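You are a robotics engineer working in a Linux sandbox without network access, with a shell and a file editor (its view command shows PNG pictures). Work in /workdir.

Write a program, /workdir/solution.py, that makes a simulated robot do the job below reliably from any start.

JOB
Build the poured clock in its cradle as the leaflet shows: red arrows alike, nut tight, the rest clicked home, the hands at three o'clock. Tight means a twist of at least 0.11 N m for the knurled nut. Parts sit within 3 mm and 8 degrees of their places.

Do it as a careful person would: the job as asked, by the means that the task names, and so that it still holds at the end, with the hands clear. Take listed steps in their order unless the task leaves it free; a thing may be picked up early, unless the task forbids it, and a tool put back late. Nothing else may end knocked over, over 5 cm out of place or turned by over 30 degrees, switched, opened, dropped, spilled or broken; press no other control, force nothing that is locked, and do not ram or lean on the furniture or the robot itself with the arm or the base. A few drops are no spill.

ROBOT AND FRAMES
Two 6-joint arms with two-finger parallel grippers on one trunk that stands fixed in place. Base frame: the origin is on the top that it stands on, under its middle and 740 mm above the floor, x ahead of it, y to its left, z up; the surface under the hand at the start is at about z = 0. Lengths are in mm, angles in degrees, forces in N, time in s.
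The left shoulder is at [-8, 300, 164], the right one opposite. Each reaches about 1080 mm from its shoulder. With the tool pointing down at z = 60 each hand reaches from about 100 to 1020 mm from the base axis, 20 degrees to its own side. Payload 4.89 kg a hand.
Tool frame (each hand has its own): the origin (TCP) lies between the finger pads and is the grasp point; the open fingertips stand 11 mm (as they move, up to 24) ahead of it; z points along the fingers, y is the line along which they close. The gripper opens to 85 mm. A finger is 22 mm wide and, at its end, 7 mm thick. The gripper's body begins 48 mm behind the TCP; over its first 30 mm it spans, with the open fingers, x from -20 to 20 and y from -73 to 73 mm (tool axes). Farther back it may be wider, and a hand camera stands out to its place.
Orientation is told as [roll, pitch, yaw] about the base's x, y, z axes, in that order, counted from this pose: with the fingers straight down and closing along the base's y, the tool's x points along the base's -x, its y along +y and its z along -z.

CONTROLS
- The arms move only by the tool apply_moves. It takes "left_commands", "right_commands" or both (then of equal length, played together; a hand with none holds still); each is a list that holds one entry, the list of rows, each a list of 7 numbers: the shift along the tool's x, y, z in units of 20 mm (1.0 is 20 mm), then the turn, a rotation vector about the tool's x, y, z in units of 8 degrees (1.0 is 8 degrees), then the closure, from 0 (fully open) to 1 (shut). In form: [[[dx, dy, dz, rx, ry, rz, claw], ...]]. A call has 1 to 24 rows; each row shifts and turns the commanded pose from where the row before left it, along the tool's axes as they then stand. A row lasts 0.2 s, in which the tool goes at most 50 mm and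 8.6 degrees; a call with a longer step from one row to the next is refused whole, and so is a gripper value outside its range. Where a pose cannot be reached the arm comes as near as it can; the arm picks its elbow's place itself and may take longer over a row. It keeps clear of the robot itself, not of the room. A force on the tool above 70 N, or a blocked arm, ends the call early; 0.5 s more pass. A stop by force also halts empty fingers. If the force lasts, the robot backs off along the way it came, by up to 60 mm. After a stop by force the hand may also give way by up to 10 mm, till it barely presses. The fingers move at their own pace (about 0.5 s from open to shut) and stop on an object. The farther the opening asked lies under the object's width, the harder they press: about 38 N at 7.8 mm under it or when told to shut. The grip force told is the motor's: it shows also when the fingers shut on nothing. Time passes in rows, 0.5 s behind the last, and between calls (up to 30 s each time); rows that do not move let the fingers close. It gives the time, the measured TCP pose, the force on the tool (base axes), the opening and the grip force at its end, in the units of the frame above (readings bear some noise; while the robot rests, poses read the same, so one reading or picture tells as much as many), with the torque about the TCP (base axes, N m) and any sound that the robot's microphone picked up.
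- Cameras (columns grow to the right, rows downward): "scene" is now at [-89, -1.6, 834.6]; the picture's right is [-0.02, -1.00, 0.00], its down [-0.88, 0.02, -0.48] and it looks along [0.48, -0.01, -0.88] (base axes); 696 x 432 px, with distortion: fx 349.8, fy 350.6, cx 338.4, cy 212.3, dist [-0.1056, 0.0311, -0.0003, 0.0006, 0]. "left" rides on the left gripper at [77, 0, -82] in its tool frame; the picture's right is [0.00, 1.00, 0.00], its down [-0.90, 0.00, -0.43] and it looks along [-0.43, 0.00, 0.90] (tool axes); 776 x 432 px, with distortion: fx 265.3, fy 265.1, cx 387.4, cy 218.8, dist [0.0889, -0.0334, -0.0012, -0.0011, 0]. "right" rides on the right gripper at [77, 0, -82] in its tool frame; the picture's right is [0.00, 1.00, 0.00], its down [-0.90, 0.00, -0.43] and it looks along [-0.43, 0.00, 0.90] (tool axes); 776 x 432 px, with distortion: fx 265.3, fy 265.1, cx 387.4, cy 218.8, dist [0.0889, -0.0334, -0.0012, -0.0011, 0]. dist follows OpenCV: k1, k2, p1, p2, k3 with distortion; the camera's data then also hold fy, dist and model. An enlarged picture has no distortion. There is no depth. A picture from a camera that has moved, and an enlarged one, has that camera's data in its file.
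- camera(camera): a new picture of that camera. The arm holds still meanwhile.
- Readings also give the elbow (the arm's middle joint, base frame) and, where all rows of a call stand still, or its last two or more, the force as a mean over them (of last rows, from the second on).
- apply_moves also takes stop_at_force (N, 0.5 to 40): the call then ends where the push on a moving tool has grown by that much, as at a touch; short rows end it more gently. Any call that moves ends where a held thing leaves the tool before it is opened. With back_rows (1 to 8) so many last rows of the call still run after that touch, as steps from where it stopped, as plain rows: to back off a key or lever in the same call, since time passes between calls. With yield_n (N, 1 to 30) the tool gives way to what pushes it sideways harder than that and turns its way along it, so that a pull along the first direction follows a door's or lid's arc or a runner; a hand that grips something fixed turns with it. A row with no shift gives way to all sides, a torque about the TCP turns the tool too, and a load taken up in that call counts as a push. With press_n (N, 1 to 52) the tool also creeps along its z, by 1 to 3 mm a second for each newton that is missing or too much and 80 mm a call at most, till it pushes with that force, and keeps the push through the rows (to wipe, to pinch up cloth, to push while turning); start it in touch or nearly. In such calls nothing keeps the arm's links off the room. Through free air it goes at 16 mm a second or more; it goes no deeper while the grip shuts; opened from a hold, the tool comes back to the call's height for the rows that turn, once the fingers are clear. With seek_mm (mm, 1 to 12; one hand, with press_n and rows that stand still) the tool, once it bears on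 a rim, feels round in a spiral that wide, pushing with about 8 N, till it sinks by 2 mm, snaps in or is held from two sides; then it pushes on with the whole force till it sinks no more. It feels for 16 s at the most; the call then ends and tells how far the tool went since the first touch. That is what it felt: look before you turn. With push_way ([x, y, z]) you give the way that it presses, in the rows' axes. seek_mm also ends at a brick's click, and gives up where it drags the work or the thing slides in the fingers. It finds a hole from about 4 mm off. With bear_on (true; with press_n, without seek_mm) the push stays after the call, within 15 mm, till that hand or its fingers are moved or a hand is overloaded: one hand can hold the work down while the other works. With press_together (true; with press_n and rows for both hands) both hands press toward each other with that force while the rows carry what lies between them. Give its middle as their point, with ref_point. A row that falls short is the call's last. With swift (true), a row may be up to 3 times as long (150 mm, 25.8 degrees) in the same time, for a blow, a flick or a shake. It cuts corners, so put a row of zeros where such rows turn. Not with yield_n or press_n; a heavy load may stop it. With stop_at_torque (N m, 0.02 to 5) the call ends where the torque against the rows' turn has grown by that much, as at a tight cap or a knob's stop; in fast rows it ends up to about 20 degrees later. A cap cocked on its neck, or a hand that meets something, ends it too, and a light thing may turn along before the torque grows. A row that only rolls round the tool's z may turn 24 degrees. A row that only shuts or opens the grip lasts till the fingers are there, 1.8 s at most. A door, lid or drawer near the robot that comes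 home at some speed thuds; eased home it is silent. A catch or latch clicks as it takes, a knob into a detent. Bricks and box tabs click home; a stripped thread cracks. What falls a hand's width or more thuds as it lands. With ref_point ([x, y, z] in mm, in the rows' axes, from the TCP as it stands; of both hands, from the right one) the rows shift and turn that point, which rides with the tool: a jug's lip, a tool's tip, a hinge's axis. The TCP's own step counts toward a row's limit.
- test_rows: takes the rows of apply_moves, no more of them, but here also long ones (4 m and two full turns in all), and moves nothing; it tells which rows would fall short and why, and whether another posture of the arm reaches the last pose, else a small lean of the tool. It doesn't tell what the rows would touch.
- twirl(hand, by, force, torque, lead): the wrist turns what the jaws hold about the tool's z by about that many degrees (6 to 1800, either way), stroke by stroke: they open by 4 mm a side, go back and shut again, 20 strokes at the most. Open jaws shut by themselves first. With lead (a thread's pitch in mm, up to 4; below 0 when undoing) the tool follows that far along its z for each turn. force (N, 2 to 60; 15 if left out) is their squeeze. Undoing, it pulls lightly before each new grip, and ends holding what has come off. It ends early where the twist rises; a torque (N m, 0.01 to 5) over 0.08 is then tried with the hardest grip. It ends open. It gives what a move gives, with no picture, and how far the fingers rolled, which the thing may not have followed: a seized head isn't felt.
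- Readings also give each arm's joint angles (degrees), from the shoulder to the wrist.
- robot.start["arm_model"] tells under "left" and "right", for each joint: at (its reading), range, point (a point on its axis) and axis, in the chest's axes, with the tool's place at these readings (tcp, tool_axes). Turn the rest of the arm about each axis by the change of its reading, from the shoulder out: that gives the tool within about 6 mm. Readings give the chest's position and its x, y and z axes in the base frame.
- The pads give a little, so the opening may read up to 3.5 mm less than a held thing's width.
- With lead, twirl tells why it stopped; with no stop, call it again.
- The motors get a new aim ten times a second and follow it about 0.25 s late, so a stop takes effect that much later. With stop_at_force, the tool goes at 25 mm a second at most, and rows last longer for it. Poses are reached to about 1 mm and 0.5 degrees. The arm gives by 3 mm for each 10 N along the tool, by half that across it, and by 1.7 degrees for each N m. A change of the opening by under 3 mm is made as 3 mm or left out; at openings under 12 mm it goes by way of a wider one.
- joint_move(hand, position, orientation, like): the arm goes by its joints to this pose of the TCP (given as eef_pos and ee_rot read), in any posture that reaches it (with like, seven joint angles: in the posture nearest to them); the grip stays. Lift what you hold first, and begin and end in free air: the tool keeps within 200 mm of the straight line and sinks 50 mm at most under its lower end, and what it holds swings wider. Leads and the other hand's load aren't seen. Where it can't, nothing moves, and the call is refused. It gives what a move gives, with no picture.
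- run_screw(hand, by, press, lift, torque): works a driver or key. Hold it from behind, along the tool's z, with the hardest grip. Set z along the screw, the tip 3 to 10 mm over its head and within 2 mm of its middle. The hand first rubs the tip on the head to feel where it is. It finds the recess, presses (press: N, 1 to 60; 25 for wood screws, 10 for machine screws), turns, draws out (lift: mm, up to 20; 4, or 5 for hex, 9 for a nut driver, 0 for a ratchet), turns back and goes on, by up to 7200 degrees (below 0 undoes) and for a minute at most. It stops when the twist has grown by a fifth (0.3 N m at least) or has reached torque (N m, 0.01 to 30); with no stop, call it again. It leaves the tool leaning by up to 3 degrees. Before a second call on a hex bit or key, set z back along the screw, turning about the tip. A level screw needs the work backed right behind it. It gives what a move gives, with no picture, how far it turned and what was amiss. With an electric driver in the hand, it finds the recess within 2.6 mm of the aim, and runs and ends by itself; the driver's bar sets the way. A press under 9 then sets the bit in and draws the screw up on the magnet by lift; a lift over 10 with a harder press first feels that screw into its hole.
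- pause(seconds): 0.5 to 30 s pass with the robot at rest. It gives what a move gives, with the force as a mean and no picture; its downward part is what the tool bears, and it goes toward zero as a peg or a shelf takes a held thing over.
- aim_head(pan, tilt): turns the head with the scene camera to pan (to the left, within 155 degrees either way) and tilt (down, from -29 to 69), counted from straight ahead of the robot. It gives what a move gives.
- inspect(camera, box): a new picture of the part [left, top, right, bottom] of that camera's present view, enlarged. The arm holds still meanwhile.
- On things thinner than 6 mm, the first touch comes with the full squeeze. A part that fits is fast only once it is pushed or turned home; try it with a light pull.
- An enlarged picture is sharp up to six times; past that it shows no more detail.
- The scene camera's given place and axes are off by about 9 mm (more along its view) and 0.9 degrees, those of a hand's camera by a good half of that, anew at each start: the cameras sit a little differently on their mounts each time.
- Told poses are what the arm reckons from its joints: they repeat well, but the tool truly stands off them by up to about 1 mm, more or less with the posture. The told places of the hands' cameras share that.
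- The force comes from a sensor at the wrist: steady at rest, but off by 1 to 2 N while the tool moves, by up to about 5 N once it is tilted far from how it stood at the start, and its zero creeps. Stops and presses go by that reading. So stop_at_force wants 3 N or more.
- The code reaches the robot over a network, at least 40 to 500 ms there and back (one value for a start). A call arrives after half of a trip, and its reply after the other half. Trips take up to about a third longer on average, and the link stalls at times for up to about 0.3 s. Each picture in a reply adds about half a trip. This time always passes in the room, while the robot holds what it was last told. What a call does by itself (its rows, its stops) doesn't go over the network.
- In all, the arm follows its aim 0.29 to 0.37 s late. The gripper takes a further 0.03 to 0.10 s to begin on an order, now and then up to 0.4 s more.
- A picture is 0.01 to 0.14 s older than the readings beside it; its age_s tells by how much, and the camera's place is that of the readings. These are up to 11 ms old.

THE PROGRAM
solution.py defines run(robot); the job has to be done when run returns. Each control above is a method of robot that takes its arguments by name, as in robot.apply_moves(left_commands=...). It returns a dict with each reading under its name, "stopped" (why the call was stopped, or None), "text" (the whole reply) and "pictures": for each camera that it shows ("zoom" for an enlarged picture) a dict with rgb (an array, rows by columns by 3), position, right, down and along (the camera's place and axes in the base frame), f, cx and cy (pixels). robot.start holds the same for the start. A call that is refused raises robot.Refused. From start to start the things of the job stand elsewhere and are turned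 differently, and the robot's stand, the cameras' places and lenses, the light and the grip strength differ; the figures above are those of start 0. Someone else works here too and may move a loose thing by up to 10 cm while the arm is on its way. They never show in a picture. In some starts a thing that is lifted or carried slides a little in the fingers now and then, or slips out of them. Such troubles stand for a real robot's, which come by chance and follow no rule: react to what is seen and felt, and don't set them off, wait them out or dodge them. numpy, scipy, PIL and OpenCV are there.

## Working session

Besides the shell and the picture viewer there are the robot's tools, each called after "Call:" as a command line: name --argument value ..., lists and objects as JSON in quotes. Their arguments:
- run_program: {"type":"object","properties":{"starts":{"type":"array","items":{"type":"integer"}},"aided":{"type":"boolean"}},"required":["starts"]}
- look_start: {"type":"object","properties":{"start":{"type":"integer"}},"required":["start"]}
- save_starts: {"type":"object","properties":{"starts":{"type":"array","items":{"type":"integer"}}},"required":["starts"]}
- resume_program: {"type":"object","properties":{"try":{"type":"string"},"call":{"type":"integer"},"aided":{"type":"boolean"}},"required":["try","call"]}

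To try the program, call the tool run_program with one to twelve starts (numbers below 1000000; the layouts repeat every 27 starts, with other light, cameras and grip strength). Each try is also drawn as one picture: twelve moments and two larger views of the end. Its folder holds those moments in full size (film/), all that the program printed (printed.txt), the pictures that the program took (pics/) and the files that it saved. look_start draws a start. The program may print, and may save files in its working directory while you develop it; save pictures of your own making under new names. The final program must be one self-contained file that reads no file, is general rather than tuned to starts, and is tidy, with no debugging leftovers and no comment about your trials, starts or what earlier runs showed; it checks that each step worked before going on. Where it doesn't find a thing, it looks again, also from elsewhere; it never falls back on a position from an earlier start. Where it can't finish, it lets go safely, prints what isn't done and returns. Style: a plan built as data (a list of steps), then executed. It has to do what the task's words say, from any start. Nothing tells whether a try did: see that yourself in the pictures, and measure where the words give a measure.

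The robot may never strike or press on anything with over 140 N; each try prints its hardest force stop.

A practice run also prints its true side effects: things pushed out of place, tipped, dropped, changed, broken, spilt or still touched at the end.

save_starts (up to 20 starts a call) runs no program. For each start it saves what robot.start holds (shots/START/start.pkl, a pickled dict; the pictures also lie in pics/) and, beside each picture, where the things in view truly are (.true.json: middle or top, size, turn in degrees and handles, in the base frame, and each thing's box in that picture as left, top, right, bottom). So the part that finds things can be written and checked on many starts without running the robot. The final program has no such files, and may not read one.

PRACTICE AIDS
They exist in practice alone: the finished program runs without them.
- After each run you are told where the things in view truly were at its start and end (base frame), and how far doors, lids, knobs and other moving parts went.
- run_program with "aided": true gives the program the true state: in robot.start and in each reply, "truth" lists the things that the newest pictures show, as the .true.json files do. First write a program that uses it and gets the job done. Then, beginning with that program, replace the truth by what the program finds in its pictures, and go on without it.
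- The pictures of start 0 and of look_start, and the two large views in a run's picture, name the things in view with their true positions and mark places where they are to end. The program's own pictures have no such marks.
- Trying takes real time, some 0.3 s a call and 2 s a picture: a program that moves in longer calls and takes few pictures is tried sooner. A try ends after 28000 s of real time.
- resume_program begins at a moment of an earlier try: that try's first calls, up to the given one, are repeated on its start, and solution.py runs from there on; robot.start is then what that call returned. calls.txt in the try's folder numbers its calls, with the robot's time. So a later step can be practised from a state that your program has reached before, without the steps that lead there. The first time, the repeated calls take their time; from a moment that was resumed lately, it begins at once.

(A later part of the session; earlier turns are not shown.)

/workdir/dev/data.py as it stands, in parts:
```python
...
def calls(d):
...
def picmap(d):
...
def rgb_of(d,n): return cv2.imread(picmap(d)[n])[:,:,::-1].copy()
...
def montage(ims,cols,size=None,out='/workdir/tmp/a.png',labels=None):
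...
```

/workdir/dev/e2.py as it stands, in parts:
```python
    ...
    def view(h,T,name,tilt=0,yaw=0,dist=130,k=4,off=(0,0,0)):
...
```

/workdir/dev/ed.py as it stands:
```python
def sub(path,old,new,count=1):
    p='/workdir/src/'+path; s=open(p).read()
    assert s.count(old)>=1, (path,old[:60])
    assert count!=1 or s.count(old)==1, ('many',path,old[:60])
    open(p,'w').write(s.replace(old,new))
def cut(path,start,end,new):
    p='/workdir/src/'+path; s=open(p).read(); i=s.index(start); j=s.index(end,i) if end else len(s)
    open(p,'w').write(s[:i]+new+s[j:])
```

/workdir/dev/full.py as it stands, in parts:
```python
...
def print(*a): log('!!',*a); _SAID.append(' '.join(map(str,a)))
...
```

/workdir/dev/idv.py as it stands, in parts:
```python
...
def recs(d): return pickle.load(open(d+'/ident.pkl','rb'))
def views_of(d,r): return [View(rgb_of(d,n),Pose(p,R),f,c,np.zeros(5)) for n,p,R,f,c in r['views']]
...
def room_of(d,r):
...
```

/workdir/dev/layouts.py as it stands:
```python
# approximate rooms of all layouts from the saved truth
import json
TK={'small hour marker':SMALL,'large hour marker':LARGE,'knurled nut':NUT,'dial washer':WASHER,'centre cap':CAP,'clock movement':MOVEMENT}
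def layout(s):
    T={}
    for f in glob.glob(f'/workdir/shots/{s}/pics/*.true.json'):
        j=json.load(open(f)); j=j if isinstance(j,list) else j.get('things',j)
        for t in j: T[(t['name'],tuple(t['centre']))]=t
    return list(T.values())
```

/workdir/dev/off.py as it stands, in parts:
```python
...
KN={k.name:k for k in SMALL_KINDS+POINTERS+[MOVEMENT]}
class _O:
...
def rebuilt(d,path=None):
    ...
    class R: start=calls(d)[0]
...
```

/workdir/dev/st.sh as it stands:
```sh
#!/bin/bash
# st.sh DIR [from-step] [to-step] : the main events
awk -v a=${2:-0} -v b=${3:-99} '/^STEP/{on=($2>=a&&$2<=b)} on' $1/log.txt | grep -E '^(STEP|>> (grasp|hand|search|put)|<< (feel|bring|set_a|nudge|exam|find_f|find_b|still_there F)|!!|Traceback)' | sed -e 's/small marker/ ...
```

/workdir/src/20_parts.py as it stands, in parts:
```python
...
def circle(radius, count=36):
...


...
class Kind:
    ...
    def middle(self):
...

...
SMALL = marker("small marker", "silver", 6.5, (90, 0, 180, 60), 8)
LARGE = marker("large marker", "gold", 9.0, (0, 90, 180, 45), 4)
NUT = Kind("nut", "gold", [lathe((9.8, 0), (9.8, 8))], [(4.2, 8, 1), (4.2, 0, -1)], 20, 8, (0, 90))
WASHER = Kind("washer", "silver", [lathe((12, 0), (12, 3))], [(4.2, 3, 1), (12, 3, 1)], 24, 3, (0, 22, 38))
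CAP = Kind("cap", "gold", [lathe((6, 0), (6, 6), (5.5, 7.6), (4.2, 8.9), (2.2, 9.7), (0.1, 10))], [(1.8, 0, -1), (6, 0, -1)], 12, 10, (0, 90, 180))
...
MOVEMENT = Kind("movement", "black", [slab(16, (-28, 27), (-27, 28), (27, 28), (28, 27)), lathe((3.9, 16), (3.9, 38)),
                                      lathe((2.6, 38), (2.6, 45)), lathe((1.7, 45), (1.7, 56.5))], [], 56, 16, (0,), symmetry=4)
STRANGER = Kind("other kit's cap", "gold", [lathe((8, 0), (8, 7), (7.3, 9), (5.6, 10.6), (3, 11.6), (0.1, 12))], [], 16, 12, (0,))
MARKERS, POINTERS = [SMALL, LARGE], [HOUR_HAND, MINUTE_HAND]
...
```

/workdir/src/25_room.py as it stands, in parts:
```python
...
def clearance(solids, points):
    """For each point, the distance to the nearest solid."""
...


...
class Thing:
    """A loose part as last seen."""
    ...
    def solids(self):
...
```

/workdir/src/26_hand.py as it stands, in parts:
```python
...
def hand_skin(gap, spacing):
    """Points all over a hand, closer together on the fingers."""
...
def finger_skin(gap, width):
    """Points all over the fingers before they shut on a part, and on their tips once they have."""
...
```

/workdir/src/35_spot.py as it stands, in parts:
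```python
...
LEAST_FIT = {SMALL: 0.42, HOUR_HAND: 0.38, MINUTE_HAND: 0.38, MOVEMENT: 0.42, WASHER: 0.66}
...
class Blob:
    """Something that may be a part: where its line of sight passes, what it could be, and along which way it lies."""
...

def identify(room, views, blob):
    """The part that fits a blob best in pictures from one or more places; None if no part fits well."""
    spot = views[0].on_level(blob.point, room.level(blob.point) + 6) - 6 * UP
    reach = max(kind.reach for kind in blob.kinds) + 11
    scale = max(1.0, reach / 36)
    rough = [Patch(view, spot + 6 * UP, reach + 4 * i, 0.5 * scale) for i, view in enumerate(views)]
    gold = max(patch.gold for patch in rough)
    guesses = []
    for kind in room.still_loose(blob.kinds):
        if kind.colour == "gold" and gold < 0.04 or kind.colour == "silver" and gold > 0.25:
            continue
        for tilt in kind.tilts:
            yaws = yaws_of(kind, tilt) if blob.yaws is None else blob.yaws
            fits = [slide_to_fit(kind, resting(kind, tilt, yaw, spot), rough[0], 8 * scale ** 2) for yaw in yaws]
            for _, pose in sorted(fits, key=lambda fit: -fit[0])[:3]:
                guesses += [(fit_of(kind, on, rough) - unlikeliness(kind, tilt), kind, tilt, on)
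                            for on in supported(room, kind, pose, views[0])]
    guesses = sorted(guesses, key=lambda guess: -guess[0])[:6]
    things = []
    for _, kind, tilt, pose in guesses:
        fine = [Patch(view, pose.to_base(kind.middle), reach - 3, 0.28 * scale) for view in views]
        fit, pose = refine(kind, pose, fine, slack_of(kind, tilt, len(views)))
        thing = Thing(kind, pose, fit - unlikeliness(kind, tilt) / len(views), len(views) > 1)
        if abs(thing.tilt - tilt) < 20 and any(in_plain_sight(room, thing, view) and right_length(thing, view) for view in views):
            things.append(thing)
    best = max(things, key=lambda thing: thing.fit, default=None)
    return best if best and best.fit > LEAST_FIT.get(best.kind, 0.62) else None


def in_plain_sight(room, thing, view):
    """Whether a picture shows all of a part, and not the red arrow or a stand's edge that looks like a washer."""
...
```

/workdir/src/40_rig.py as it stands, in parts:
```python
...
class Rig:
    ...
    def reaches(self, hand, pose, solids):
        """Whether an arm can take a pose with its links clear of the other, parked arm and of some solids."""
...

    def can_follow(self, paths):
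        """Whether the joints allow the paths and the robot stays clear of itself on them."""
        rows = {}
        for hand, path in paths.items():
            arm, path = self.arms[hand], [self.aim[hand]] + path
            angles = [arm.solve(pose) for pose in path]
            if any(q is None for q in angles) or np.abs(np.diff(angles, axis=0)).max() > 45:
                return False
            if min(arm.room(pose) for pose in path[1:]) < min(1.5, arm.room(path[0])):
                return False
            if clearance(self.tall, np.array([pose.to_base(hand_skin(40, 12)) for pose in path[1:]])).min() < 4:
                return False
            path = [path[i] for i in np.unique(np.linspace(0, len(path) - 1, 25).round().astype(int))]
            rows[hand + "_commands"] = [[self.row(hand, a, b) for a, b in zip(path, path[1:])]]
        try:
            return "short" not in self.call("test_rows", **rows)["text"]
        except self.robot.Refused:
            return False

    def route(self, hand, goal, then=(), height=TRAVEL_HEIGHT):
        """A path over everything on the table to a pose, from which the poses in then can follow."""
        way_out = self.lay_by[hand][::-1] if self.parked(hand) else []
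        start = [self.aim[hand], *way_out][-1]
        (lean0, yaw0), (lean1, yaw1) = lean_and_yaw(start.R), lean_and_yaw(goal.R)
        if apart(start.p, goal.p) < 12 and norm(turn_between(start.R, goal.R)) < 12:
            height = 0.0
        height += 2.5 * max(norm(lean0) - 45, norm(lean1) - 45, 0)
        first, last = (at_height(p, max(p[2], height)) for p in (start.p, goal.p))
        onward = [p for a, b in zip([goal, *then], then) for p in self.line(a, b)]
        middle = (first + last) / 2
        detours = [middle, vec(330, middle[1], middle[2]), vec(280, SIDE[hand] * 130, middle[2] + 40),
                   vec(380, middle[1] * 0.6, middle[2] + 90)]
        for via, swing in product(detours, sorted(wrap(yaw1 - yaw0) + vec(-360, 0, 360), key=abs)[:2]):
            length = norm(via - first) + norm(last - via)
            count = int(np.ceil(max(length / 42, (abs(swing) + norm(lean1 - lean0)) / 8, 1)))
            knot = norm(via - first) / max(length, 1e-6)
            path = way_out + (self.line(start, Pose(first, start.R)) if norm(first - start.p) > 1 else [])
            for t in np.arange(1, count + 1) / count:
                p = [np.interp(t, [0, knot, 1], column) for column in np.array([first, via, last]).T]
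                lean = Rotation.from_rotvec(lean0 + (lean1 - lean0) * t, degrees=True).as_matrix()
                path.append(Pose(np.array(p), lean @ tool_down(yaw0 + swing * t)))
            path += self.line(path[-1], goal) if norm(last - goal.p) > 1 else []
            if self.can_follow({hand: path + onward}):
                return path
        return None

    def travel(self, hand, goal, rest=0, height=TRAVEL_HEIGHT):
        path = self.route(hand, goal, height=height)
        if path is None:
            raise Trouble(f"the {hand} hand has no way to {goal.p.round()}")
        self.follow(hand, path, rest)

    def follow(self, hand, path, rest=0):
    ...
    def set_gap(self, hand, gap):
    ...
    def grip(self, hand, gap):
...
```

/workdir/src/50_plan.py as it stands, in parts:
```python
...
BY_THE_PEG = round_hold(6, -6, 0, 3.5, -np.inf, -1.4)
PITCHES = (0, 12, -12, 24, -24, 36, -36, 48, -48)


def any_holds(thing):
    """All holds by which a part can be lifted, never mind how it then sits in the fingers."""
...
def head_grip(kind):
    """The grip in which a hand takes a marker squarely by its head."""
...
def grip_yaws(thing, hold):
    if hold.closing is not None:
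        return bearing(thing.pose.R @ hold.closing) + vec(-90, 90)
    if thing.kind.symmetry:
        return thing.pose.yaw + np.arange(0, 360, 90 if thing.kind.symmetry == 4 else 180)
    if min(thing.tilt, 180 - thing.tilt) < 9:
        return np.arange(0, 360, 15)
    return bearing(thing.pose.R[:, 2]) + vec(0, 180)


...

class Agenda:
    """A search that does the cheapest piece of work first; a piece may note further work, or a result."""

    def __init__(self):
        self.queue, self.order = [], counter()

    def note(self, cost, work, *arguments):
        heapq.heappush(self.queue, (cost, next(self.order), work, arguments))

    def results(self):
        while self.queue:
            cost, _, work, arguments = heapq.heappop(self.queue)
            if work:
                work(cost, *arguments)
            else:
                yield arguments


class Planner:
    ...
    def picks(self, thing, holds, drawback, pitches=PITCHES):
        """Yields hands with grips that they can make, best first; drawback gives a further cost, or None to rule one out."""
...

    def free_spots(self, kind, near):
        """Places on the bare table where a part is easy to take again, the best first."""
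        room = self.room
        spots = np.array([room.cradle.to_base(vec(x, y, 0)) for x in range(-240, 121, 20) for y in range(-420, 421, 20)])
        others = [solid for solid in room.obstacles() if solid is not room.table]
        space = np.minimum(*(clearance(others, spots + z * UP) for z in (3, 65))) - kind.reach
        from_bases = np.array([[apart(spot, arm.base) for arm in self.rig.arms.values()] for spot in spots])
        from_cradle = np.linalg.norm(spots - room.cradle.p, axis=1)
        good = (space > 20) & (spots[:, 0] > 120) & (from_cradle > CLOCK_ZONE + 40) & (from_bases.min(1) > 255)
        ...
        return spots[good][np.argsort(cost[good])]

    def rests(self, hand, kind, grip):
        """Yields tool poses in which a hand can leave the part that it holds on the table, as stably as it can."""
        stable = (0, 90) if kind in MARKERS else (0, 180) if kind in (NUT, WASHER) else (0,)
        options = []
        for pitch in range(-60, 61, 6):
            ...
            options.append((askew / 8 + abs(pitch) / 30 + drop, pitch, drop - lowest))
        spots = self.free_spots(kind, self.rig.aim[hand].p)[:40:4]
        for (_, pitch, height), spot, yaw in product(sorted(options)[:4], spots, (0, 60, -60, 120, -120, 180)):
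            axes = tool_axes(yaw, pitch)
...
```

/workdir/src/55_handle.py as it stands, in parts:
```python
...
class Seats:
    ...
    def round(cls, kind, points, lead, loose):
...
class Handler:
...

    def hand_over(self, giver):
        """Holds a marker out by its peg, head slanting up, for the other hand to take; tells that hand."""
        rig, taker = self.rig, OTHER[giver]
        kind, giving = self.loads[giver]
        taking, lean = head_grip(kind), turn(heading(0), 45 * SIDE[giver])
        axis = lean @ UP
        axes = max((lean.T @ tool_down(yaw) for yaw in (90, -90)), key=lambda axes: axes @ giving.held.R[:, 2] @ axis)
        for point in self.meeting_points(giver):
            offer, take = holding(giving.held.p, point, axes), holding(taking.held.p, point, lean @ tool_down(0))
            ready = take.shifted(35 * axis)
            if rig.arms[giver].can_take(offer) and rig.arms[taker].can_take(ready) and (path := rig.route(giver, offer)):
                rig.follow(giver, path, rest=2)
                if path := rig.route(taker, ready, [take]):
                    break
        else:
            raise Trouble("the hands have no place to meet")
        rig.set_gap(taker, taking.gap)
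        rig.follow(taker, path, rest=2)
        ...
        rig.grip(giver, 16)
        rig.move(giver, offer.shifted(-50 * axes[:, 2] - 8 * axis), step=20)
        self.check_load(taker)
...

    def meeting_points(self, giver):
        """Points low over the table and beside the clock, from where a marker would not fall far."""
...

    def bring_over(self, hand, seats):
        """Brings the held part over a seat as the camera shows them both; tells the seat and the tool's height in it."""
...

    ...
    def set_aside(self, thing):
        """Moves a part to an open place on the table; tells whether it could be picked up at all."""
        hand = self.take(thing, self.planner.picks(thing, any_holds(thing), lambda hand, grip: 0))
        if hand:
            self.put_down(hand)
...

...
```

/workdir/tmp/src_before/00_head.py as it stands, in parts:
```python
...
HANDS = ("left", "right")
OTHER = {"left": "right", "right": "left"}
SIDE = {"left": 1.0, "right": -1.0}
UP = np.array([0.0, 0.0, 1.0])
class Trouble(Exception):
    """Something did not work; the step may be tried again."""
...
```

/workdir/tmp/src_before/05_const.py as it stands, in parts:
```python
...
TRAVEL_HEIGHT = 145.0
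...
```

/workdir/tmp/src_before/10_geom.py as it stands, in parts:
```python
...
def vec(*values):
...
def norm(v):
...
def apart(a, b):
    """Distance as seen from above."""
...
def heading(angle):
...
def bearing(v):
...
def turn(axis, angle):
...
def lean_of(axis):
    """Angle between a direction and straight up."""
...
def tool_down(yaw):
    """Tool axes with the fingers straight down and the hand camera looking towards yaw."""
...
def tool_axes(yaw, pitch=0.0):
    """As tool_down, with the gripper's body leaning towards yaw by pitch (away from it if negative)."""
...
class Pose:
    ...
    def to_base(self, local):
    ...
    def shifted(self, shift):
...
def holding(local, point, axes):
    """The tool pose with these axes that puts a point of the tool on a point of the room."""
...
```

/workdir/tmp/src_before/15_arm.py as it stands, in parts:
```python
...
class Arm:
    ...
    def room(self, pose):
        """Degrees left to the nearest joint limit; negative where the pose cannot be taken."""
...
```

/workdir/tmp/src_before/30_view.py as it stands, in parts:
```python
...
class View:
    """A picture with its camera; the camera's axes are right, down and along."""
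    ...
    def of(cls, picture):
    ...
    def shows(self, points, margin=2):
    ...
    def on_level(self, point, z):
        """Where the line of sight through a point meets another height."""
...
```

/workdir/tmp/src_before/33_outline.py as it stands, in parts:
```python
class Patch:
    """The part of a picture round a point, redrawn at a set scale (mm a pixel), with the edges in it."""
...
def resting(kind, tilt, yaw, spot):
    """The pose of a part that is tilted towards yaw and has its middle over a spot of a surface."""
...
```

```bash
cd /workdir; for d in runs/02[5679]_start*; do n=$(grep -c '>> grasp' $d/log.txt); p=$(grep -c '>> hand_over' $d/log.txt); echo "$(basename $d) grasps=$n pegs=$p slips: $(grep -B3 'held thing left' $d/log.txt | grep -oE ' g[0-9.]+/|in row [0-9]+ .*left' | sed 's/ (.*//' | tr -d '\n')"; done; grep -A4 '<< bring_over' runs/029_start59/log.txt | grep -E "bring|stop_at|seek" | sed -E 's/\{.*\}//; s/ r\[[^]]*\]//; s/stopped.*//' | cut -c1-100 | head -50
```

```text
025_start0 grasps=6 pegs=0 slips: 
026_start0 grasps=19 pegs=9 slips: 
027_start28 grasps=2 pegs=0 slips: 
027_start30 grasps=17 pegs=6 slips: 
027_start31 grasps=11 pegs=0 slips: 
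027_start34 grasps=3 pegs=0 slips: 
027_start40 grasps=1 pegs=0 slips: 
027_start45 grasps=4 pegs=0 slips: 
027_start48 grasps=5 pegs=0 slips: 
027_start52 grasps=28 pegs=9 slips:  g5.6/ g0.0/in row 5 g14.4/ g5.6/ g0.0/in row 4
029_start55 grasps=21 pegs=8 slips: 
029_start56 grasps=4 pegs=0 slips: 
029_start57 grasps=31 pegs=5 slips: 
029_start58 grasps=22 pegs=8 slips:  g33.6/ g20.8/in row 1 g6.0/ g0.0/in row 16
029_start59 grasps=39 pegs=11 slips:  g5.7/ g0.0/in row 6 g5.7/ g0.0/in row 22 g5.9/ g0.0/in row 5
029_start60 grasps=16 pegs=0 slips: 
029_start61 grasps=0 pegs=0 slips: 
029_start62 grasps=1 pegs=0 slips:  g56.0/ g0.0/in row 11
029_start63 grasps=24 pegs=9 slips: 
029_start67 grasps=56 pegs=7 slips: 
029_start72 grasps=52 pegs=7 slips: 
029_start75 grasps=22 pegs=0 slips: 
<< bring_over [359.8 -39.3 44.0] 12s
262 apply t=330.2  L7 p[359.9 -40.2 72.3] F[-0.3 0.4 0.3] g55.9/34 
263 apply t=348.0  L4 p[360.1 -40.7 66.3] F[-0.4 -0.5 7.3] g55.9/34 the left tool went since the fir
264 apply t=349.4  L1 p[359.8 -40.5 66.3] F[-0.2 -3.1 1.4] g55.9/34 
<< bring_over [360.5 -38.6 69.0] 14s
321 apply t=447.2  R13 p[357.5 -39.6 103.6] F[0.5 0.0 0.0] g23.5/33 
322 apply t=453.1  R4 p[356.0 -40.2 93.1] F[0.6 -1.6 6.8] g23.5/32 the right tool went since the fir
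323 apply t=454.0  R1 p[356.5 -40.3 93.2] F[1.0 -0.6 3.1] g23.5/32 
<< bring_over [360.5 -38.6 78.0] 11s
350 apply t=494.8  R10 p[361.1 -37.9 113.2] F[0.7 -0.1 1.0] g19.7/34 
351 apply t=497.4  R4 p[360.8 -37.6 106.5] F[-0.2 -1.2 6.2] g19.7/34 the right tool went since the f
352 apply t=498.6  R2 p[360.8 -37.6 106.5] F[0.8 -0.2 1.2] g19.7/34 
353 apply t=509.3  R4 p[361.2 -38.8 102.8] F[0.4 -1.0 8.2] g19.7/34 the right tool went since the fi
<< bring_over [361.9 -119.4 69.0] 9s
417 apply t=747.4  L5 p[362.1 -119.7 97.5] F[-0.1 0.0 1.6] g18.1/34 
<< bring_over [359.3 40.6 69.0] 8s
450 apply t=797.8  R5 p[359.3 40.6 95.8] F[0.7 -0.2 2.4] g18.1/34 
<< bring_over [440.8 -38.2 69.0] 6s
479 apply t=841.0  R5 p[440.2 -38.9 97.5] F[1.3 0.2 1.8] g18.1/34 
<< bring_over [280.6 -40.4 69.1] 8s
511 apply t=891.4  L5 p[280.3 -40.8 98.1] F[-0.1 0.4 1.8] g17.6/34 
<< bring_over [399.8 30.7 69.0] 11s
553 apply t=956.5  R5 p[399.9 30.6 103.0] F[0.6 -0.6 0.9] g12.7/34 
554 apply t=959.8  R4 p[400.8 30.4 98.1] F[-0.6 -1.7 7.9] g12.7/34 the right tool went since the fir
555 apply t=960.9  R2 p[400.9 30.4 98.1] F[0.8 0.0 1.7] g12.7/34 
<< bring_over [430.1 1.4 69.0] 11s
603 apply t=1038.5  R5 p[430.7 1.3 102.5] F[0.6 -0.3 1.4] g12.7/34 
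604 apply t=1041.4  R4 p[430.7 1.0 97.0] F[-0.9 -1.5 7.2] g12.7/34 the right tool went since the fir
605 apply t=1042.6  R2 p[430.8 1.1 97.0] F[0.8 -0.6 1.6] g12.7/33 
<< bring_over [400.8 -108.4 69.0] 10s
650 apply t=1112.9  L5 p[400.9 -108.4 96.7] F[-0.6 1.3 2.4] g12.7/33 
<< bring_over [429.6 -80.2 69.0] 14s
754 apply t=1258.7  L5 p[429.5 -80.5 98.6] F[-0.5 0.6 2.4] g12.7/34 
<< bring_over [319.7 -107.6 69.0] 14s
839 apply t=1390.7  L5 p[320.1 -107.6 99.1] F[-1.1 0.4 2.7] g12.7/33 
<< bring_over [291.1 -78.4 69.0] 16s
969 apply t=1593.4  L5 p[290.8 -79.2 97.1] F[-0.8 0.7 2.6] g12.7/34 
<< bring_over [292.1 1.2 69.0] 14s
1111 apply t=1811.2  L5 p[292.6 0.9 98.1] F[-0.3 -0.3 3.2] g12.7/34 
<< bring_over [321.4 30.4 69.0] 13s
1440 apply t=2301.3  R5 p[321.4 30.3 102.3] F[0.6 -0.5 1.0] g12.7/34 
1441 apply t=2308.5  R4 p[321.9 28.7 97.5] F[-0.2 -1.0 8.0] g12.7/34 the right tool went since the f
1442 apply t=2309.8  R2 p[321.7 29.0 97.4] F[0.6 0.2 1.7] g12.7/34 
<< bring_over [361.4 -40.2 82.0] 5s
1472 apply t=2345.9  R9 p[361.4 -38.4 115.2] F[0.5 -0.2 0.5] g15.9/33 
1473 apply t=2352.3  R4 p[358.9 -38.5 109.6] F[-0.7 -0.5 7.2] g15.9/34 the right tool went since the
1474 apply t=2353.4  R2 p[359.1 -38.5 109.6] F[1.1 -0.4 1.5] g15.9/34 
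<< bring_over [361.4 -40.2 89.0] 11s
1502 apply t=2394.4  R7 p[360.8 -40.3 127.0] F[1.0 -0.2 0.8] g15.9/34 
1503 apply t=2400.9  R4 p[358.9 -39.4 116.9] F[0.1 -0.8 7.0] g15.9/33 the right tool went since the 
```

```bash
cd /workdir; W=110 dev/st.sh runs/029_start58 19 19 | head -20; grep -c . runs/029_start58/log.txt; cat > tmp/f.py <<'E'
from data import *
d='/workdir/runs/029_start58'; start,C=calls(d); ims=[];lab=[]
P=vec(426,22,15); pm=picmap(d)
for c in C:
    if c[0]>655 and c[0] in pm and 'zoom' in c[3]['pictures']:
        p=dict(c[3]['pictures']['zoom']); cam=np.array(p['position']); way=cam-P; t=(60-15)/way[2]
        if apart(P+way*t,vec(360,60,0))>98:
            p['rgb']=rgb_of(d,c[0]); v=View.of(p)
            if v.shows(P[None]).all(): ims.append(Patch(v,P,60,0.5).view.rgb); lab.append(c[0])
print(len(ims)); ims=ims[:5];lab=lab[:5]
d='/workdir/runs/029_start62'; start,C=calls(d); P=vec(193,18,17); pm=picmap(d)
for c in C:
    if c[0]>178 and c[0] in pm and 'zoom' in c[3]['pictures'] and len(ims)<10:
        p=dict(c[3]['pictures']['zoom']); p['rgb']=rgb_of(d,c[0]); v=View.of(p)
        if v.shows(P+circle(40,6)).all(): ims.append(Patch(v,P,70,0.6).view.rgb); lab.append(c[0])
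montage(ims,5,(240,240),labels=lab)
E
dev/py /workdir/tmp/f.py; sed -n 1,151p src/33_outline.py | grep -A14 -E "^def (resting|yaws_of)"
```

```text
STEP 19 1128 click sm 8 of 8 home real2675 cpu202
>> search sm
Traceback (most recent call last):
2513
13
def resting(kind, tilt, yaw, spot):
    """The pose of a part that is tilted towards yaw and has its middle over a spot of a surface."""
    axes = turn(UP, yaw) @ turn(heading(90), tilt)
    middle = axes @ kind.middle
    return Pose(spot - at_height(middle, (kind.points @ axes.T)[:, 2].min()), axes)


def yaws_of(kind, tilt):
    if tilt % 180:
        return range(0, 360, 15)
    return range(0, 360 // kind.symmetry, 4) if kind.symmetry else [0]


def slide_to_fit(kind, pose, patch, reach):
    """Slides a part over its surface to where its outline fits a patch best; gives the fit and the pose."""
    points, normals, outer = outline(kind, pose, patch.view, 4.0)
    steps = np.arange(-int(reach / patch.scale), int(reach / patch.scale) + 1, 1.5)
    shifts = np.stack(np.meshgrid(steps, steps), -1).reshape(-1, 2)
    scores = patch.support(patch.view.project(pose.to_base(points))[:, None] + shifts, normals, outer).mean(0)
    middle, camera = pose.to_base(kind.middle), patch.view.camera
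    aside = camera.R[:, :2] @ shifts[scores.argmax()] * camera.to_local(middle)[2] / patch.view.focal[0]
    return scores.max(), pose.shifted(patch.view.on_level(middle + aside, middle[2]) - middle)
```

View /workdir/tmp/a.png

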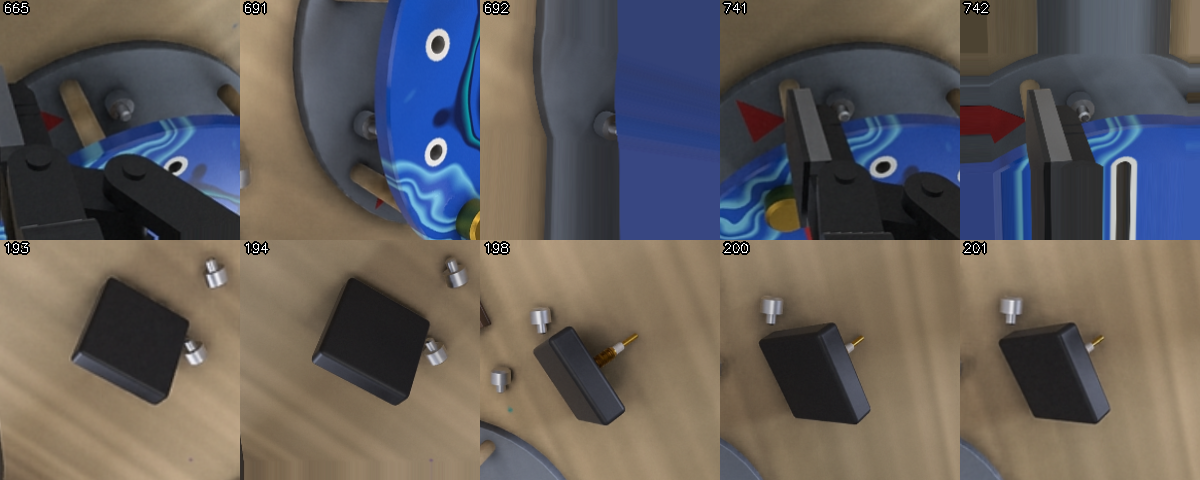

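```bash
cd /workdir; cat > tmp/f.py <<'E'
from data import *
exec(open('layouts.py').read())
print([(t['name'][:5],t['centre']) for t in layout(4) if 'marker' in t['name']])
d='/workdir/runs/029_start58'; start,C=calls(d); ims=[];lab=[]
P=vec(426,22,15); pm=picmap(d)
for c in C:
    if 60<c[0]<260 and c[0] in pm and 'zoom' in c[3]['pictures']:
        p=dict(c[3]['pictures']['zoom']); p['rgb']=rgb_of(d,c[0]); v=View.of(p)
        if v.shows(P+circle(15,6)).all(): ims.append(Patch(v,P,50,0.5).view.rgb); lab.append(c[0])
print(len(ims))
montage(ims[:18],6,(200,200),labels=lab)
E
dev/py /workdir/tmp/f.py; W=110 dev/st.sh runs/029_start58 1 2; W=110 dev/st.sh runs/029_start58 13 13
```

```text
[('large', [344.0, 124.0, 17.0]), ('large', [216.0, -267.0, 8.0]), ('large', [291.0, -279.0, 12.0]), ('large', [565.0, -225.0, 8.0]), ('small', [510.0, -5.0, 7.0]), ('small', [294.0, 192.0, 7.0]), ('small', [252.0, -34.0, 7.0]), ('small', [243.0, 166.0, 7.0]), ('small', [338.0, 197.0, 7.0]), ('small', [386.0, -56.0, 7.0]), ('small', [475.0, -23.0, 7.0]), ('small', [476.0, -44.0, 7.0])]
27
STEP 1 140 move aside what the face would cover real347 cpu52
ex lg [343.3 124.1 17.3] t1 b-5 fit0.82 11s
>> grasp left lg [343.3 124.1 17.3] t1 b-5 fit0.82 w18.0 gap27 skew0.0 lean0 held[0.0 -0.0 24.2] at[343.3 124.
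>> put_down left
<< set_aside True 26s
ex sm [385.7 -55.3 6.3] t90 b-87 fit0.67 15s
>> grasp right sm [385.7 -55.3 6.3] t90 b-87 fit0.67 w13.0 gap22 skew0.0 lean0 held[4.0 0.0 19.1] at[385.9 -58
>> put_down right
<< set_aside True 28s
STEP 2 226 lay the movement in the nest real519 cpu68
ex movement [80.6 80.6 27.3] t2 b34 fit0.77 10s
<< still_there False 1s
ex movement [80.6 80.6 27.3] t2 b34 fit0.77 13s
>> grasp left movement [80.6 80.6 27.3] t2 b34 fit0.77 w56.0 gap65 skew0.0 lean0 held[0.1 0.0 23.0] at[81.2 80
<< bring_over [359.2 59.9 44.0] 9s
<< feel_top -0.4 9s
STEP 13 596 click sm 2 of 8 home real1536 cpu113
ex sm [336.7 197.5 6.4] t90 b48 fit0.62 13s
ex sm [292.9 192.0 6.5] t90 b143 fit0.58 9s
ex sm [475.0 -22.7 6.4] t90 b40 fit0.61 10s
ex sm [251.6 -34.1 6.6] t90 b156 fit0.58 13s
ex sm [509.4 -5.0 6.5] t90 b-78 fit0.68 11s
ex sm [476.2 -43.3 6.5] t90 b-71 fit0.59 11s
ex sm [198.9 -81.1 6.4] t90 b-4 fit0.56 8s
>> grasp right sm [198.9 -81.1 6.4] t90 b-4 fit0.56 w6.0 gap15 skew0.0 lean0 held[-13.0 0.0 19.0] at[184.7 -80
>> hand_over right
!! a part slipped out of the fingers
ex sm [509.3 -5.3 6.5] t90 b-77 fit0.63 8s
ex sm [336.5 197.4 6.3] t90 b46 fit0.59 13s
ex sm [475.0 -22.5 6.5] t90 b40 fit0.64 12s
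ex sm [475.9 -43.0 6.6] t90 b-71 fit0.57 8s
ex sm [292.6 192.0 6.5] t90 b141 fit0.54 15s
>> grasp left sm [292.6 192.0 6.5] t90 b141 fit0.54 w6.0 gap12 skew0.0 lean0 held[13.0 -0.0 19.0] at[303.7 183
>> hand_over left
<< bring_over [432.3 95.3 69.1] 9s
```

View /workdir/tmp/a.png

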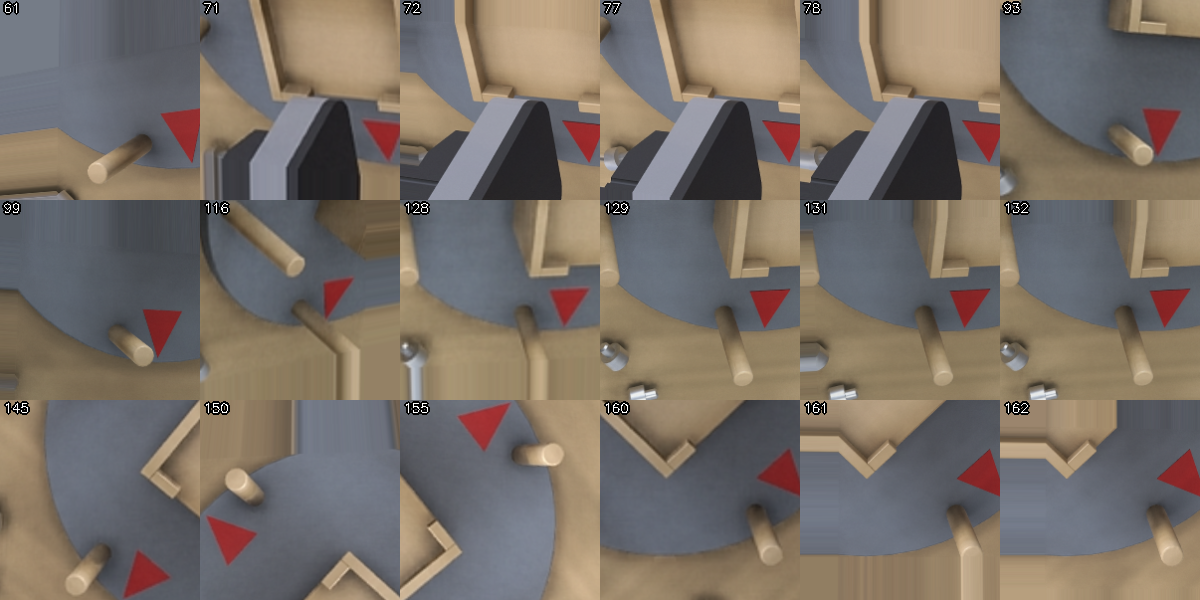

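```bash
cd /workdir/dev; cat > ../tmp/e.py <<'E'
from ed import *
# low routes
sub('40_rig.py','''    def can_follow(self, paths):
        """Whether the joints allow the paths and the robot stays clear of itself on them."""''','''    def can_follow(self, paths, solids=()):
        """Whether the joints allow the paths, and the robot stays clear of itself, of all that is tall and of some solids."""''')
sub('40_rig.py','''            if clearance(self.tall, np.array([pose.to_base(hand_skin(40, 12)) for pose in path[1:]])).min() < 4:
                return False
''','''            points = np.array([pose.to_base(hand_skin(40, 12)) for pose in path[1:]])
            if clearance(self.tall, points).min() < 4 or clearance(solids, points).min() < 12:
                return False
''')
sub('40_rig.py','''    def route(self, hand, goal, then=(), height=TRAVEL_HEIGHT):
        """A path over everything on the table to a pose, from which the poses in then can follow."""''','''    def route(self, hand, goal, then=(), height=TRAVEL_HEIGHT, solids=()):
        """A path to a pose from which those in then can follow; over everything on the table, or lower and clear of solids."""''')
sub('40_rig.py','''self.can_follow({hand: path + onward})''','''self.can_follow({hand: path + onward}, solids)''')
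sub('40_rig.py','''    def travel(self, hand, goal, rest=0, height=TRAVEL_HEIGHT):
        path = self.route(hand, goal, height=height)
''','''    def travel(self, hand, goal, rest=0):
        path = self.route(hand, goal)
''')
cut('55_handle.py','    def hand_over(','        rig.set_gap(taker, taking.gap)','''    def hand_over(self, giver):
        """Holds a marker out by its peg, head slanting up, for the other hand to take; tells that hand."""
        rig, taker = self.rig, OTHER[giver]
        kind, giving = self.loads[giver]
        taking, obstacles = head_grip(kind), self.room.obstacles()
        for offer, take in islice(self.planner.meetings(giver, giving, taking), 10):
            axis = -take.R[:, 2]
            ready = take.shifted(35 * axis)
            ways = (rig.route(giver, offer, height=height, solids=obstacles) for height in (60, 110, TRAVEL_HEIGHT))
            if path := next(filter(None, ways), None):
                rig.follow(giver, path, rest=2)
                if path := rig.route(taker, ready, [take]):
                    break
        else:
            raise Trouble("the hands have no place to meet")
''')
sub('55_handle.py','''offer.shifted(-50 * axes[:, 2] - 8 * axis)''','''offer.shifted(-50 * offer.R[:, 2] - 8 * axis)''')
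cut('55_handle.py','    def meeting_points','    def bring_over','')
sub('50_plan.py','''    def free_spots(''','''    def meetings(self, giver, giving, taking):
        """Yields poses for both hands to pass a marker on: close by, low and away from the clock, in case it falls."""
        rig, taker, lean = self.rig, OTHER[giver], turn(heading(0), 45 * SIDE[giver])
        axes = max((lean.T @ tool_down(yaw) for yaw in (90, -90)), key=lambda axes: axes @ giving.held.R[:, 2] @ lean @ UP)
        points = np.array(list(product(range(120, 481, 30), range(-330, 331, 30), (55, 90, 140, 200))), float)
        way, from_clock = (np.linalg.norm((points - place)[:, :2], axis=1) for place in (rig.aim[giver].p, self.room.cradle.p))
        cost = way + 2 * points[:, 2] + 2 * np.maximum(190 - from_clock, 0) + 2 * np.maximum(190 - points[:, 0], 0)
        obstacles, skin_points = self.room.obstacles(), hand_skin(40, 12)
        for point in points[np.argsort(cost)]:
            offer, take = holding(giving.held.p, point, axes), holding(taking.held.p, point, lean @ tool_down(0))
            poses = (giver, offer), (taker, take), (taker, take.shifted(lean @ (65 * UP))), (giver, offer.shifted(-50 * axes[:, 2]))
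            if all(clearance(obstacles, pose.to_base(skin_points)).min() > 15 and rig.arms[hand].leeway_or_less(pose) > 8
                   and rig.reaches(hand, pose, obstacles) for hand, pose in poses):
                yield offer, take

    def free_spots(''')
sub('50_plan.py','''rig.arms[hand].leeway_or_less(pose) > 8
                   and rig.reaches(hand, pose, obstacles) for hand, pose in poses)''','''rig.reaches(hand, pose, obstacles)
                   for hand, pose in poses)''')
# putting down the right way up
cut('50_plan.py','    def rests(','        spots = self.free_spots','''    def rests(self, hand, kind, grip):
        """Yields tool poses in which a hand can leave the part that it holds on the table, as usefully as it can."""
''')
sub('50_plan.py','product(sorted(options)[:4], spots','product(settings(kind, grip)[:4], spots')
sub('50_plan.py','''class Agenda:''','''def settings(kind, grip):
    """Ways to put a held part down such that it can be taken again for the clock, as (cost, pitch, tool's height); best first."""
    useful = (0, 90) if kind in MARKERS else (0, 180) if kind in (NUT, WASHER) else (0,)
    part, tips, options = grip.held.to_base(kind.points), finger_skin(round(grip.gap), round(grip.hold.width)), []
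    for pitch in range(-60, 61, 6):
        axes = tool_axes(0, pitch)
        lowest = (part @ axes[2]).min()
        drop = max(lowest - (tips @ axes[2]).min() + 0.6, 0)
        askew = min(abs(lean_of(axes @ grip.held.R[:, 2]) - tilt) for tilt in useful)
        options.append((askew / 5 + abs(pitch) / 30 + drop, pitch, drop - lowest))
    return sorted(options)


class Agenda:''')
sub('55_handle.py','''        hand = self.take(thing, self.planner.picks(thing, any_holds(thing), lambda hand, grip: 0))
''','''        picks = self.planner.picks(thing, any_holds(thing), lambda hand, grip: settings(thing.kind, grip)[0][0], STEEP_PITCHES)
        hand = self.take(thing, picks)
''')
sub('50_plan.py','''PITCHES = (0, 12, -12, 24, -24, 36, -36, 48, -48)
''','''PITCHES = (0, 12, -12, 24, -24, 36, -36, 48, -48)
STEEP_PITCHES = (*PITCHES, 58, -58, 68, -68)
''')
sub('50_plan.py','''    if thing.kind.symmetry:
        return thing.pose.yaw + np.arange(0, 360, 90 if thing.kind.symmetry == 4 else 180)
    if min(thing.tilt, 180 - thing.tilt) < 9:
        return np.arange(0, 360, 15)
    return bearing(thing.pose.R[:, 2]) + vec(0, 180)
''','''    if thing.kind.symmetry and thing.tilt < 25:
        return thing.pose.yaw + np.arange(0, 360, 90 if thing.kind.symmetry == 4 else 180)
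    if min(thing.tilt, 180 - thing.tilt) < 9:
        return np.arange(0, 360, 15)
    return bearing(thing.pose.R[:, 2]) + vec(0, 180)
''')
sub('20_parts.py','[], 56, 16, (0,), symmetry=4)','[], 56, 16, (0, 90, 123), symmetry=4)')
sub('35_spot.py','''def identify(room, views, blob):
    """The part that fits a blob best in pictures from one or more places; None if no part fits well."""
''','''def identify(room, views, blob):
    """The part that fits a blob best in pictures from one or more places; None if no part fits well."""
    things = fits_near(room, views, blob)
    if things and norm(views[0].on_level(things[0].middle, blob.point[2]) - blob.point) > 0.45 * things[0].kind.reach:
        things += fits_near(room, views, replace(blob, point=things[0].middle))
    best = max(things, key=lambda thing: thing.fit, default=None)
    return best if best and best.fit > LEAST_FIT.get(best.kind, 0.62) else None


def fits_near(room, views, blob):
    """Parts whose outlines fit the pictures close to a blob, the best first."""
''')
sub('35_spot.py','''    best = max(things, key=lambda thing: thing.fit, default=None)
    return best if best and best.fit > LEAST_FIT.get(best.kind, 0.62) else None


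def in_plain''','''    return sorted(things, key=lambda thing: -thing.fit)


def in_plain''')
E
./py ../tmp/e.py; cat > ../tmp/f.py <<'E'
from off import *
from idv import recs,views_of,room_of
print(resting(MOVEMENT,123,0,np.zeros(3)).to_base(MOVEMENT.points)[:,2].reshape(-1)[[0,2,4,6,1,3,5,7]], resting(MOVEMENT,123,0,np.zeros(3)).to_base(MOVEMENT.points)[-36:,2].min())
for d,p in (('029_start75',(144,-141)),('029_start75',(116,-98)),('029_start60',(144,-119)),('029_start62',(193,18))):
    d='/workdir/runs/'+d; n=0
    for r in recs(d):
        o=r['out']
        if apart(r['point'],p)<45 and (o is None or o[3]<0.78 or 'start62' in d) and n<7:
            n+=1; room=room_of(d,r); t0=time.time()
            t=identify(room,views_of(d,r),Blob(r['point'],[KN[k] for k in r['kinds']],r.get('yaws')))
            print(d[-2:],r['point'].round(),len(r['views']),r['kinds'][0][:5],o and (o[0][:5],round(o[3],2)),'->',t and (t.kind.name[:5],t.middle.round(1),round(t.tilt),round(t.fit,2)),round(time.time()-t0,1))
E
./py ../tmp/f.py; cat spy.py
```

```text
[55.68 55.68 54.84 54.84 46.97 46.97 46.13 46.13] 0.0
75 [ 151. -140.   13.] 2 small None -> None 2.2
75 [ 130. -139.   13.] 2 small None -> None 2.1
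75 [ 131. -140.   13.] 2 small None -> None 2.0
75 [ 131. -140.   13.] 2 small ('large', 0.73) -> ('large', array([ 144.4, -139.5,    8.3]), 179, 0.83) 1.8
75 [ 130. -100.   13.] 2 small ('large', 0.68) -> ('large', array([116.2, -97.1,   7.7]), 179, 0.82) 1.8
75 [ 131. -140.   13.] 2 small None -> ('large', array([ 147.7, -138.4,    8. ]), 179, 0.82) 2.0
75 [131. -80.  13.] 2 small None -> ('large', array([117.3, -82.9,   8.4]), 179, 0.84) 1.9
75 [ 130. -139.   13.] 2 small None -> None 2.1
75 [ 131. -140.   13.] 2 small None -> None 2.0
75 [ 131. -140.   13.] 2 small ('large', 0.73) -> ('large', array([ 144.4, -139.5,    8.3]), 179, 0.83) 1.8
75 [ 130. -100.   13.] 2 small ('large', 0.68) -> ('large', array([116.2, -97.1,   7.7]), 179, 0.82) 1.7
75 [ 131. -140.   13.] 2 small None -> ('large', array([ 147.7, -138.4,    8. ]), 179, 0.82) 1.9
60 [ 110. -103.    8.] 1 small None -> None 1.1
60 [ 100. -130.    8.] 1 small None -> None 0.6
60 [ 151. -121.   14.] 2 small None -> ('large', array([ 168.2, -119.3,    5.5]), 33, 0.7) 1.8
60 [ 131. -121.   14.] 2 small None -> ('large', array([ 148.3, -117.4,    5.2]), 36, 0.72) 2.0
60 [ 130. -121.   14.] 2 small None -> ('large', array([ 145.1, -122.8,    8.6]), 179, 0.85) 1.9
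60 [ 131. -121.   14.] 2 small ('large', 0.63) -> ('large', array([ 146.7, -118.6,    8.4]), 180, 0.86) 1.9
60 [ 131. -120.   14.] 2 small None -> ('large', array([ 147.7, -117.4,    8.1]), 179, 0.84) 1.8
62 [194.  45.   8.] 1 movem ('movem', 0.74) -> ('movem', array([201.2,  54.2,  28. ]), 3, 0.74) 1.3
62 [201.  54.  28.] 2 movem ('movem', 0.75) -> ('movem', array([202.5,  54.2,  27.3]), 2, 0.75) 1.9
62 [208.  26.   8.] 1 movem None -> None 1.3
62 [179.  34.   8.] 1 small None -> None 0.5
62 [198.  14.   8.] 1 movem ('movem', 0.54) -> ('movem', array([190.7,  17.5,  15.3]), 118, 0.64) 1.3
62 [201.  15.  28.] 2 movem None -> None 1.9
62 [207.  27.   8.] 1 movem None -> ('movem', array([192.5,  19.3,  14.3]), 120, 0.67) 1.3
# ---- records what identify is given, for offline work
_identify=identify; _look=Rig.look; _ID=[]; _RB=[None]
def _spy_look(self,*a,**k):
    v=_look(self,*a,**k); v.n=self.robot.n; _RB[0]=self.robot; return v
Rig.look=_spy_look
def identify(room,views,blob):
    t0=_time.time(); t=_identify(room,views,blob)
    _ID.append(dict(views=[(v.n,v.camera.p,v.camera.R,v.focal,v.centre) for v in views],point=blob.point,kinds=[k.name for k in blob.kinds],yaws=blob.yaws,
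        rack=(room.rack.p,room.rack.R),cradle=(room.cradle.p,room.cradle.R),face=room.face and (room.face.p,room.face.R),truth=_RB[0].truth,
        out=t and (t.kind.name,t.pose.p,t.pose.R,t.fit)))
    _pk.dump(_ID,open('ident.pkl','wb'))
    log('ID',len(views),t and f'{t.kind.name} {t.fit:.2f} {_r(t.middle)} tilt{t.tilt:.0f}' or _r(blob.point),f'{_time.time()-t0:.1f}s')
    return t
```

```bash
cd /workdir/dev; cat > ../tmp/e.py <<'E'
from ed import *
cut('35_spot.py','''    things = fits_near(room, views, blob)''','''    return best if best and''','''    best = None
    for _ in range(3):
        best = max([*filter(None, [best]), *fits_near(room, views, blob)], key=lambda thing: thing.fit, default=None)
        if not best or norm(views[0].on_level(best.middle, blob.point[2]) - blob.point) < 0.45 * best.kind.reach:
            break
        blob = replace(blob, point=best.middle)
''')
sub('35_spot.py','''    return sorted(things, key=lambda thing: -thing.fit)
''','''    return things
''')
sub('35_spot.py','close to a blob, the best first.','close to a blob.')
E
./py ../tmp/e.py; ./py ../tmp/f.py | grep -E "^6" | cut -c1-130; cat > ../tmp/g.py <<'E'
from off import *
rig,room,pl,b=rebuilt('/workdir/runs/029_start67')
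room.things=[]
for kind,tilt in ((LARGE,180),(SMALL,180),(CAP,90),(CAP,180),(NUT,90),(MOVEMENT,123),(MOVEMENT,90)):
    t=Thing(kind,resting(kind,tilt,40,vec(150,-120,0))); room.things=[t]; t0=time.time()
    for h,g in islice(pl.picks(t,any_holds(t),lambda h,g:settings(kind,g)[0][0],STEEP_PITCHES),1):
        c,p,z=settings(kind,g)[0]; R=tool_axes(0,p)
        print(kind.name,tilt,h,'lean',round(lean_of(-g.pose.R[:,2])),'w',round(g.hold.width),'held',g.held.p.round(1),'rest',round(c,1),p,'tilt',round(lean_of(R@g.held.R[:,2])),'drop',round(z+(g.held.to_base(kind.points)@R[2]).min(),1),round(time.time()-t0,1))
# meetings
room.things=[]
t=Thing(SMALL,resting(SMALL,90,0,vec(200,-120,0)))
h,g=next(pl.picks(t,[BY_THE_PEG],lambda h,g:0,[0]))
for giver in HANDS:
    for p in ((50,-150),(150,-150),(200,100),(300,-330),(450,-200),(450,200),(250,280)):
        rig.aim[giver]=Pose(vec(*p,50),tool_down(0)); t0=time.time()
        print(giver,p,[o.to_base(g.held.p).round().tolist() for o,_ in islice(pl.meetings(giver,g,head_grip(SMALL)),2)],round(time.time()-t0,1))
print(room.cradle.p)
E
./py ../tmp/g.py
```

```text
60 [ 110. -103.    8.] 1 small None -> None 1.1
60 [ 100. -130.    8.] 1 small None -> None 0.5
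60 [ 151. -121.   14.] 2 small None -> ('large', array([ 169.9, -119. ,    8.4]), 180, 0.85) 2.6
60 [ 131. -121.   14.] 2 small None -> ('large', array([ 149.7, -118.5,    8.5]), 179, 0.84) 2.7
60 [ 130. -121.   14.] 2 small None -> ('large', array([ 145.1, -122.8,    8.6]), 179, 0.85) 2.7
60 [ 131. -121.   14.] 2 small ('large', 0.63) -> ('large', array([ 146.7, -118.6,    8.4]), 180, 0.86) 1.9
60 [ 131. -120.   14.] 2 small None -> ('large', array([ 147.7, -117.4,    8.1]), 179, 0.84) 1.9
62 [194.  45.   8.] 1 movem ('movem', 0.74) -> ('movem', array([201.2,  54.2,  28. ]), 3, 0.74) 1.4
62 [201.  54.  28.] 2 movem ('movem', 0.75) -> ('movem', array([202.5,  54.2,  27.3]), 2, 0.75) 2.0
62 [208.  26.   8.] 1 movem None -> None 1.3
62 [179.  34.   8.] 1 small None -> None 0.6
62 [198.  14.   8.] 1 movem ('movem', 0.54) -> ('movem', array([190.7,  17.5,  15.3]), 118, 0.64) 1.4
62 [201.  15.  28.] 2 movem None -> None 1.9
62 [207.  27.   8.] 1 movem None -> ('movem', array([192.5,  19.3,  14.3]), 120, 0.67) 1.3
large marker 180 right lean 0 w 18 held [-5.   0.  16.2] rest 8.0 60 tilt 120 drop 0.0 93.1
small marker 180 right lean 0 w 13 held [-5.   0.  16.3] rest 8.2 60 tilt 120 drop 0.2 97.0
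cap 90 right lean 0 w 12 held [ 8.  -0.  19.5] rest 10.7 -60 tilt 30 drop 2.7 54.5
cap 180 right lean 12 w 12 held [ 5.6  0.  18.6] rest 24.2 -60 tilt 108 drop 0.6 86.6
nut 90 right lean 0 w 20 held [ 9.  -0.  19.4] rest 8.0 -60 tilt 30 drop 0.0 63.5
movement 123 right lean 48 w 56 held [ 7.7  0.  15.1] rest 5.0 -60 tilt 15 drop 0.0 7.9
movement 90 right lean 24 w 56 held [12.3  0.  15.1] rest 3.2 -60 tilt 6 drop 0.0 46.3
left (50, -150) [[330.0, -210.0, 55.0], [330.0, -240.0, 55.0]] 0.4
left (150, -150) [[330.0, -210.0, 55.0], [330.0, -240.0, 55.0]] 0.3
left (200, 100) [[420.0, 300.0, 55.0], [390.0, 330.0, 55.0]] 0.3
left (300, -330) [[330.0, -330.0, 55.0], [330.0, -300.0, 55.0]] 0.0
left (450, -200) [[420.0, -210.0, 55.0], [420.0, -180.0, 55.0]] 0.0
left (450, 200) [[420.0, 300.0, 55.0], [450.0, 240.0, 90.0]] 0.1
left (250, 280) [[390.0, 330.0, 55.0], [330.0, 300.0, 90.0]] 0.1
right (50, -150) [[330.0, -150.0, 55.0], [330.0, -180.0, 55.0]] 0.2
right (150, -150) [[330.0, -150.0, 55.0], [330.0, -180.0, 55.0]] 0.1
right (200, 100) [[360.0, -120.0, 55.0], [270.0, -60.0, 90.0]] 0.3
right (300, -330) [[330.0, -330.0, 55.0], [330.0, -300.0, 55.0]] 0.0
right (450, -200) [[420.0, -210.0, 55.0], [420.0, -180.0, 55.0]] 0.0
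right (450, 200) [[450.0, 240.0, 90.0], [450.0, 210.0, 90.0]] 0.0
right (250, 280) [[300.0, 330.0, 140.0], [420.0, 330.0, 90.0]] 0.2
[309.78 110.11   0.  ]
```

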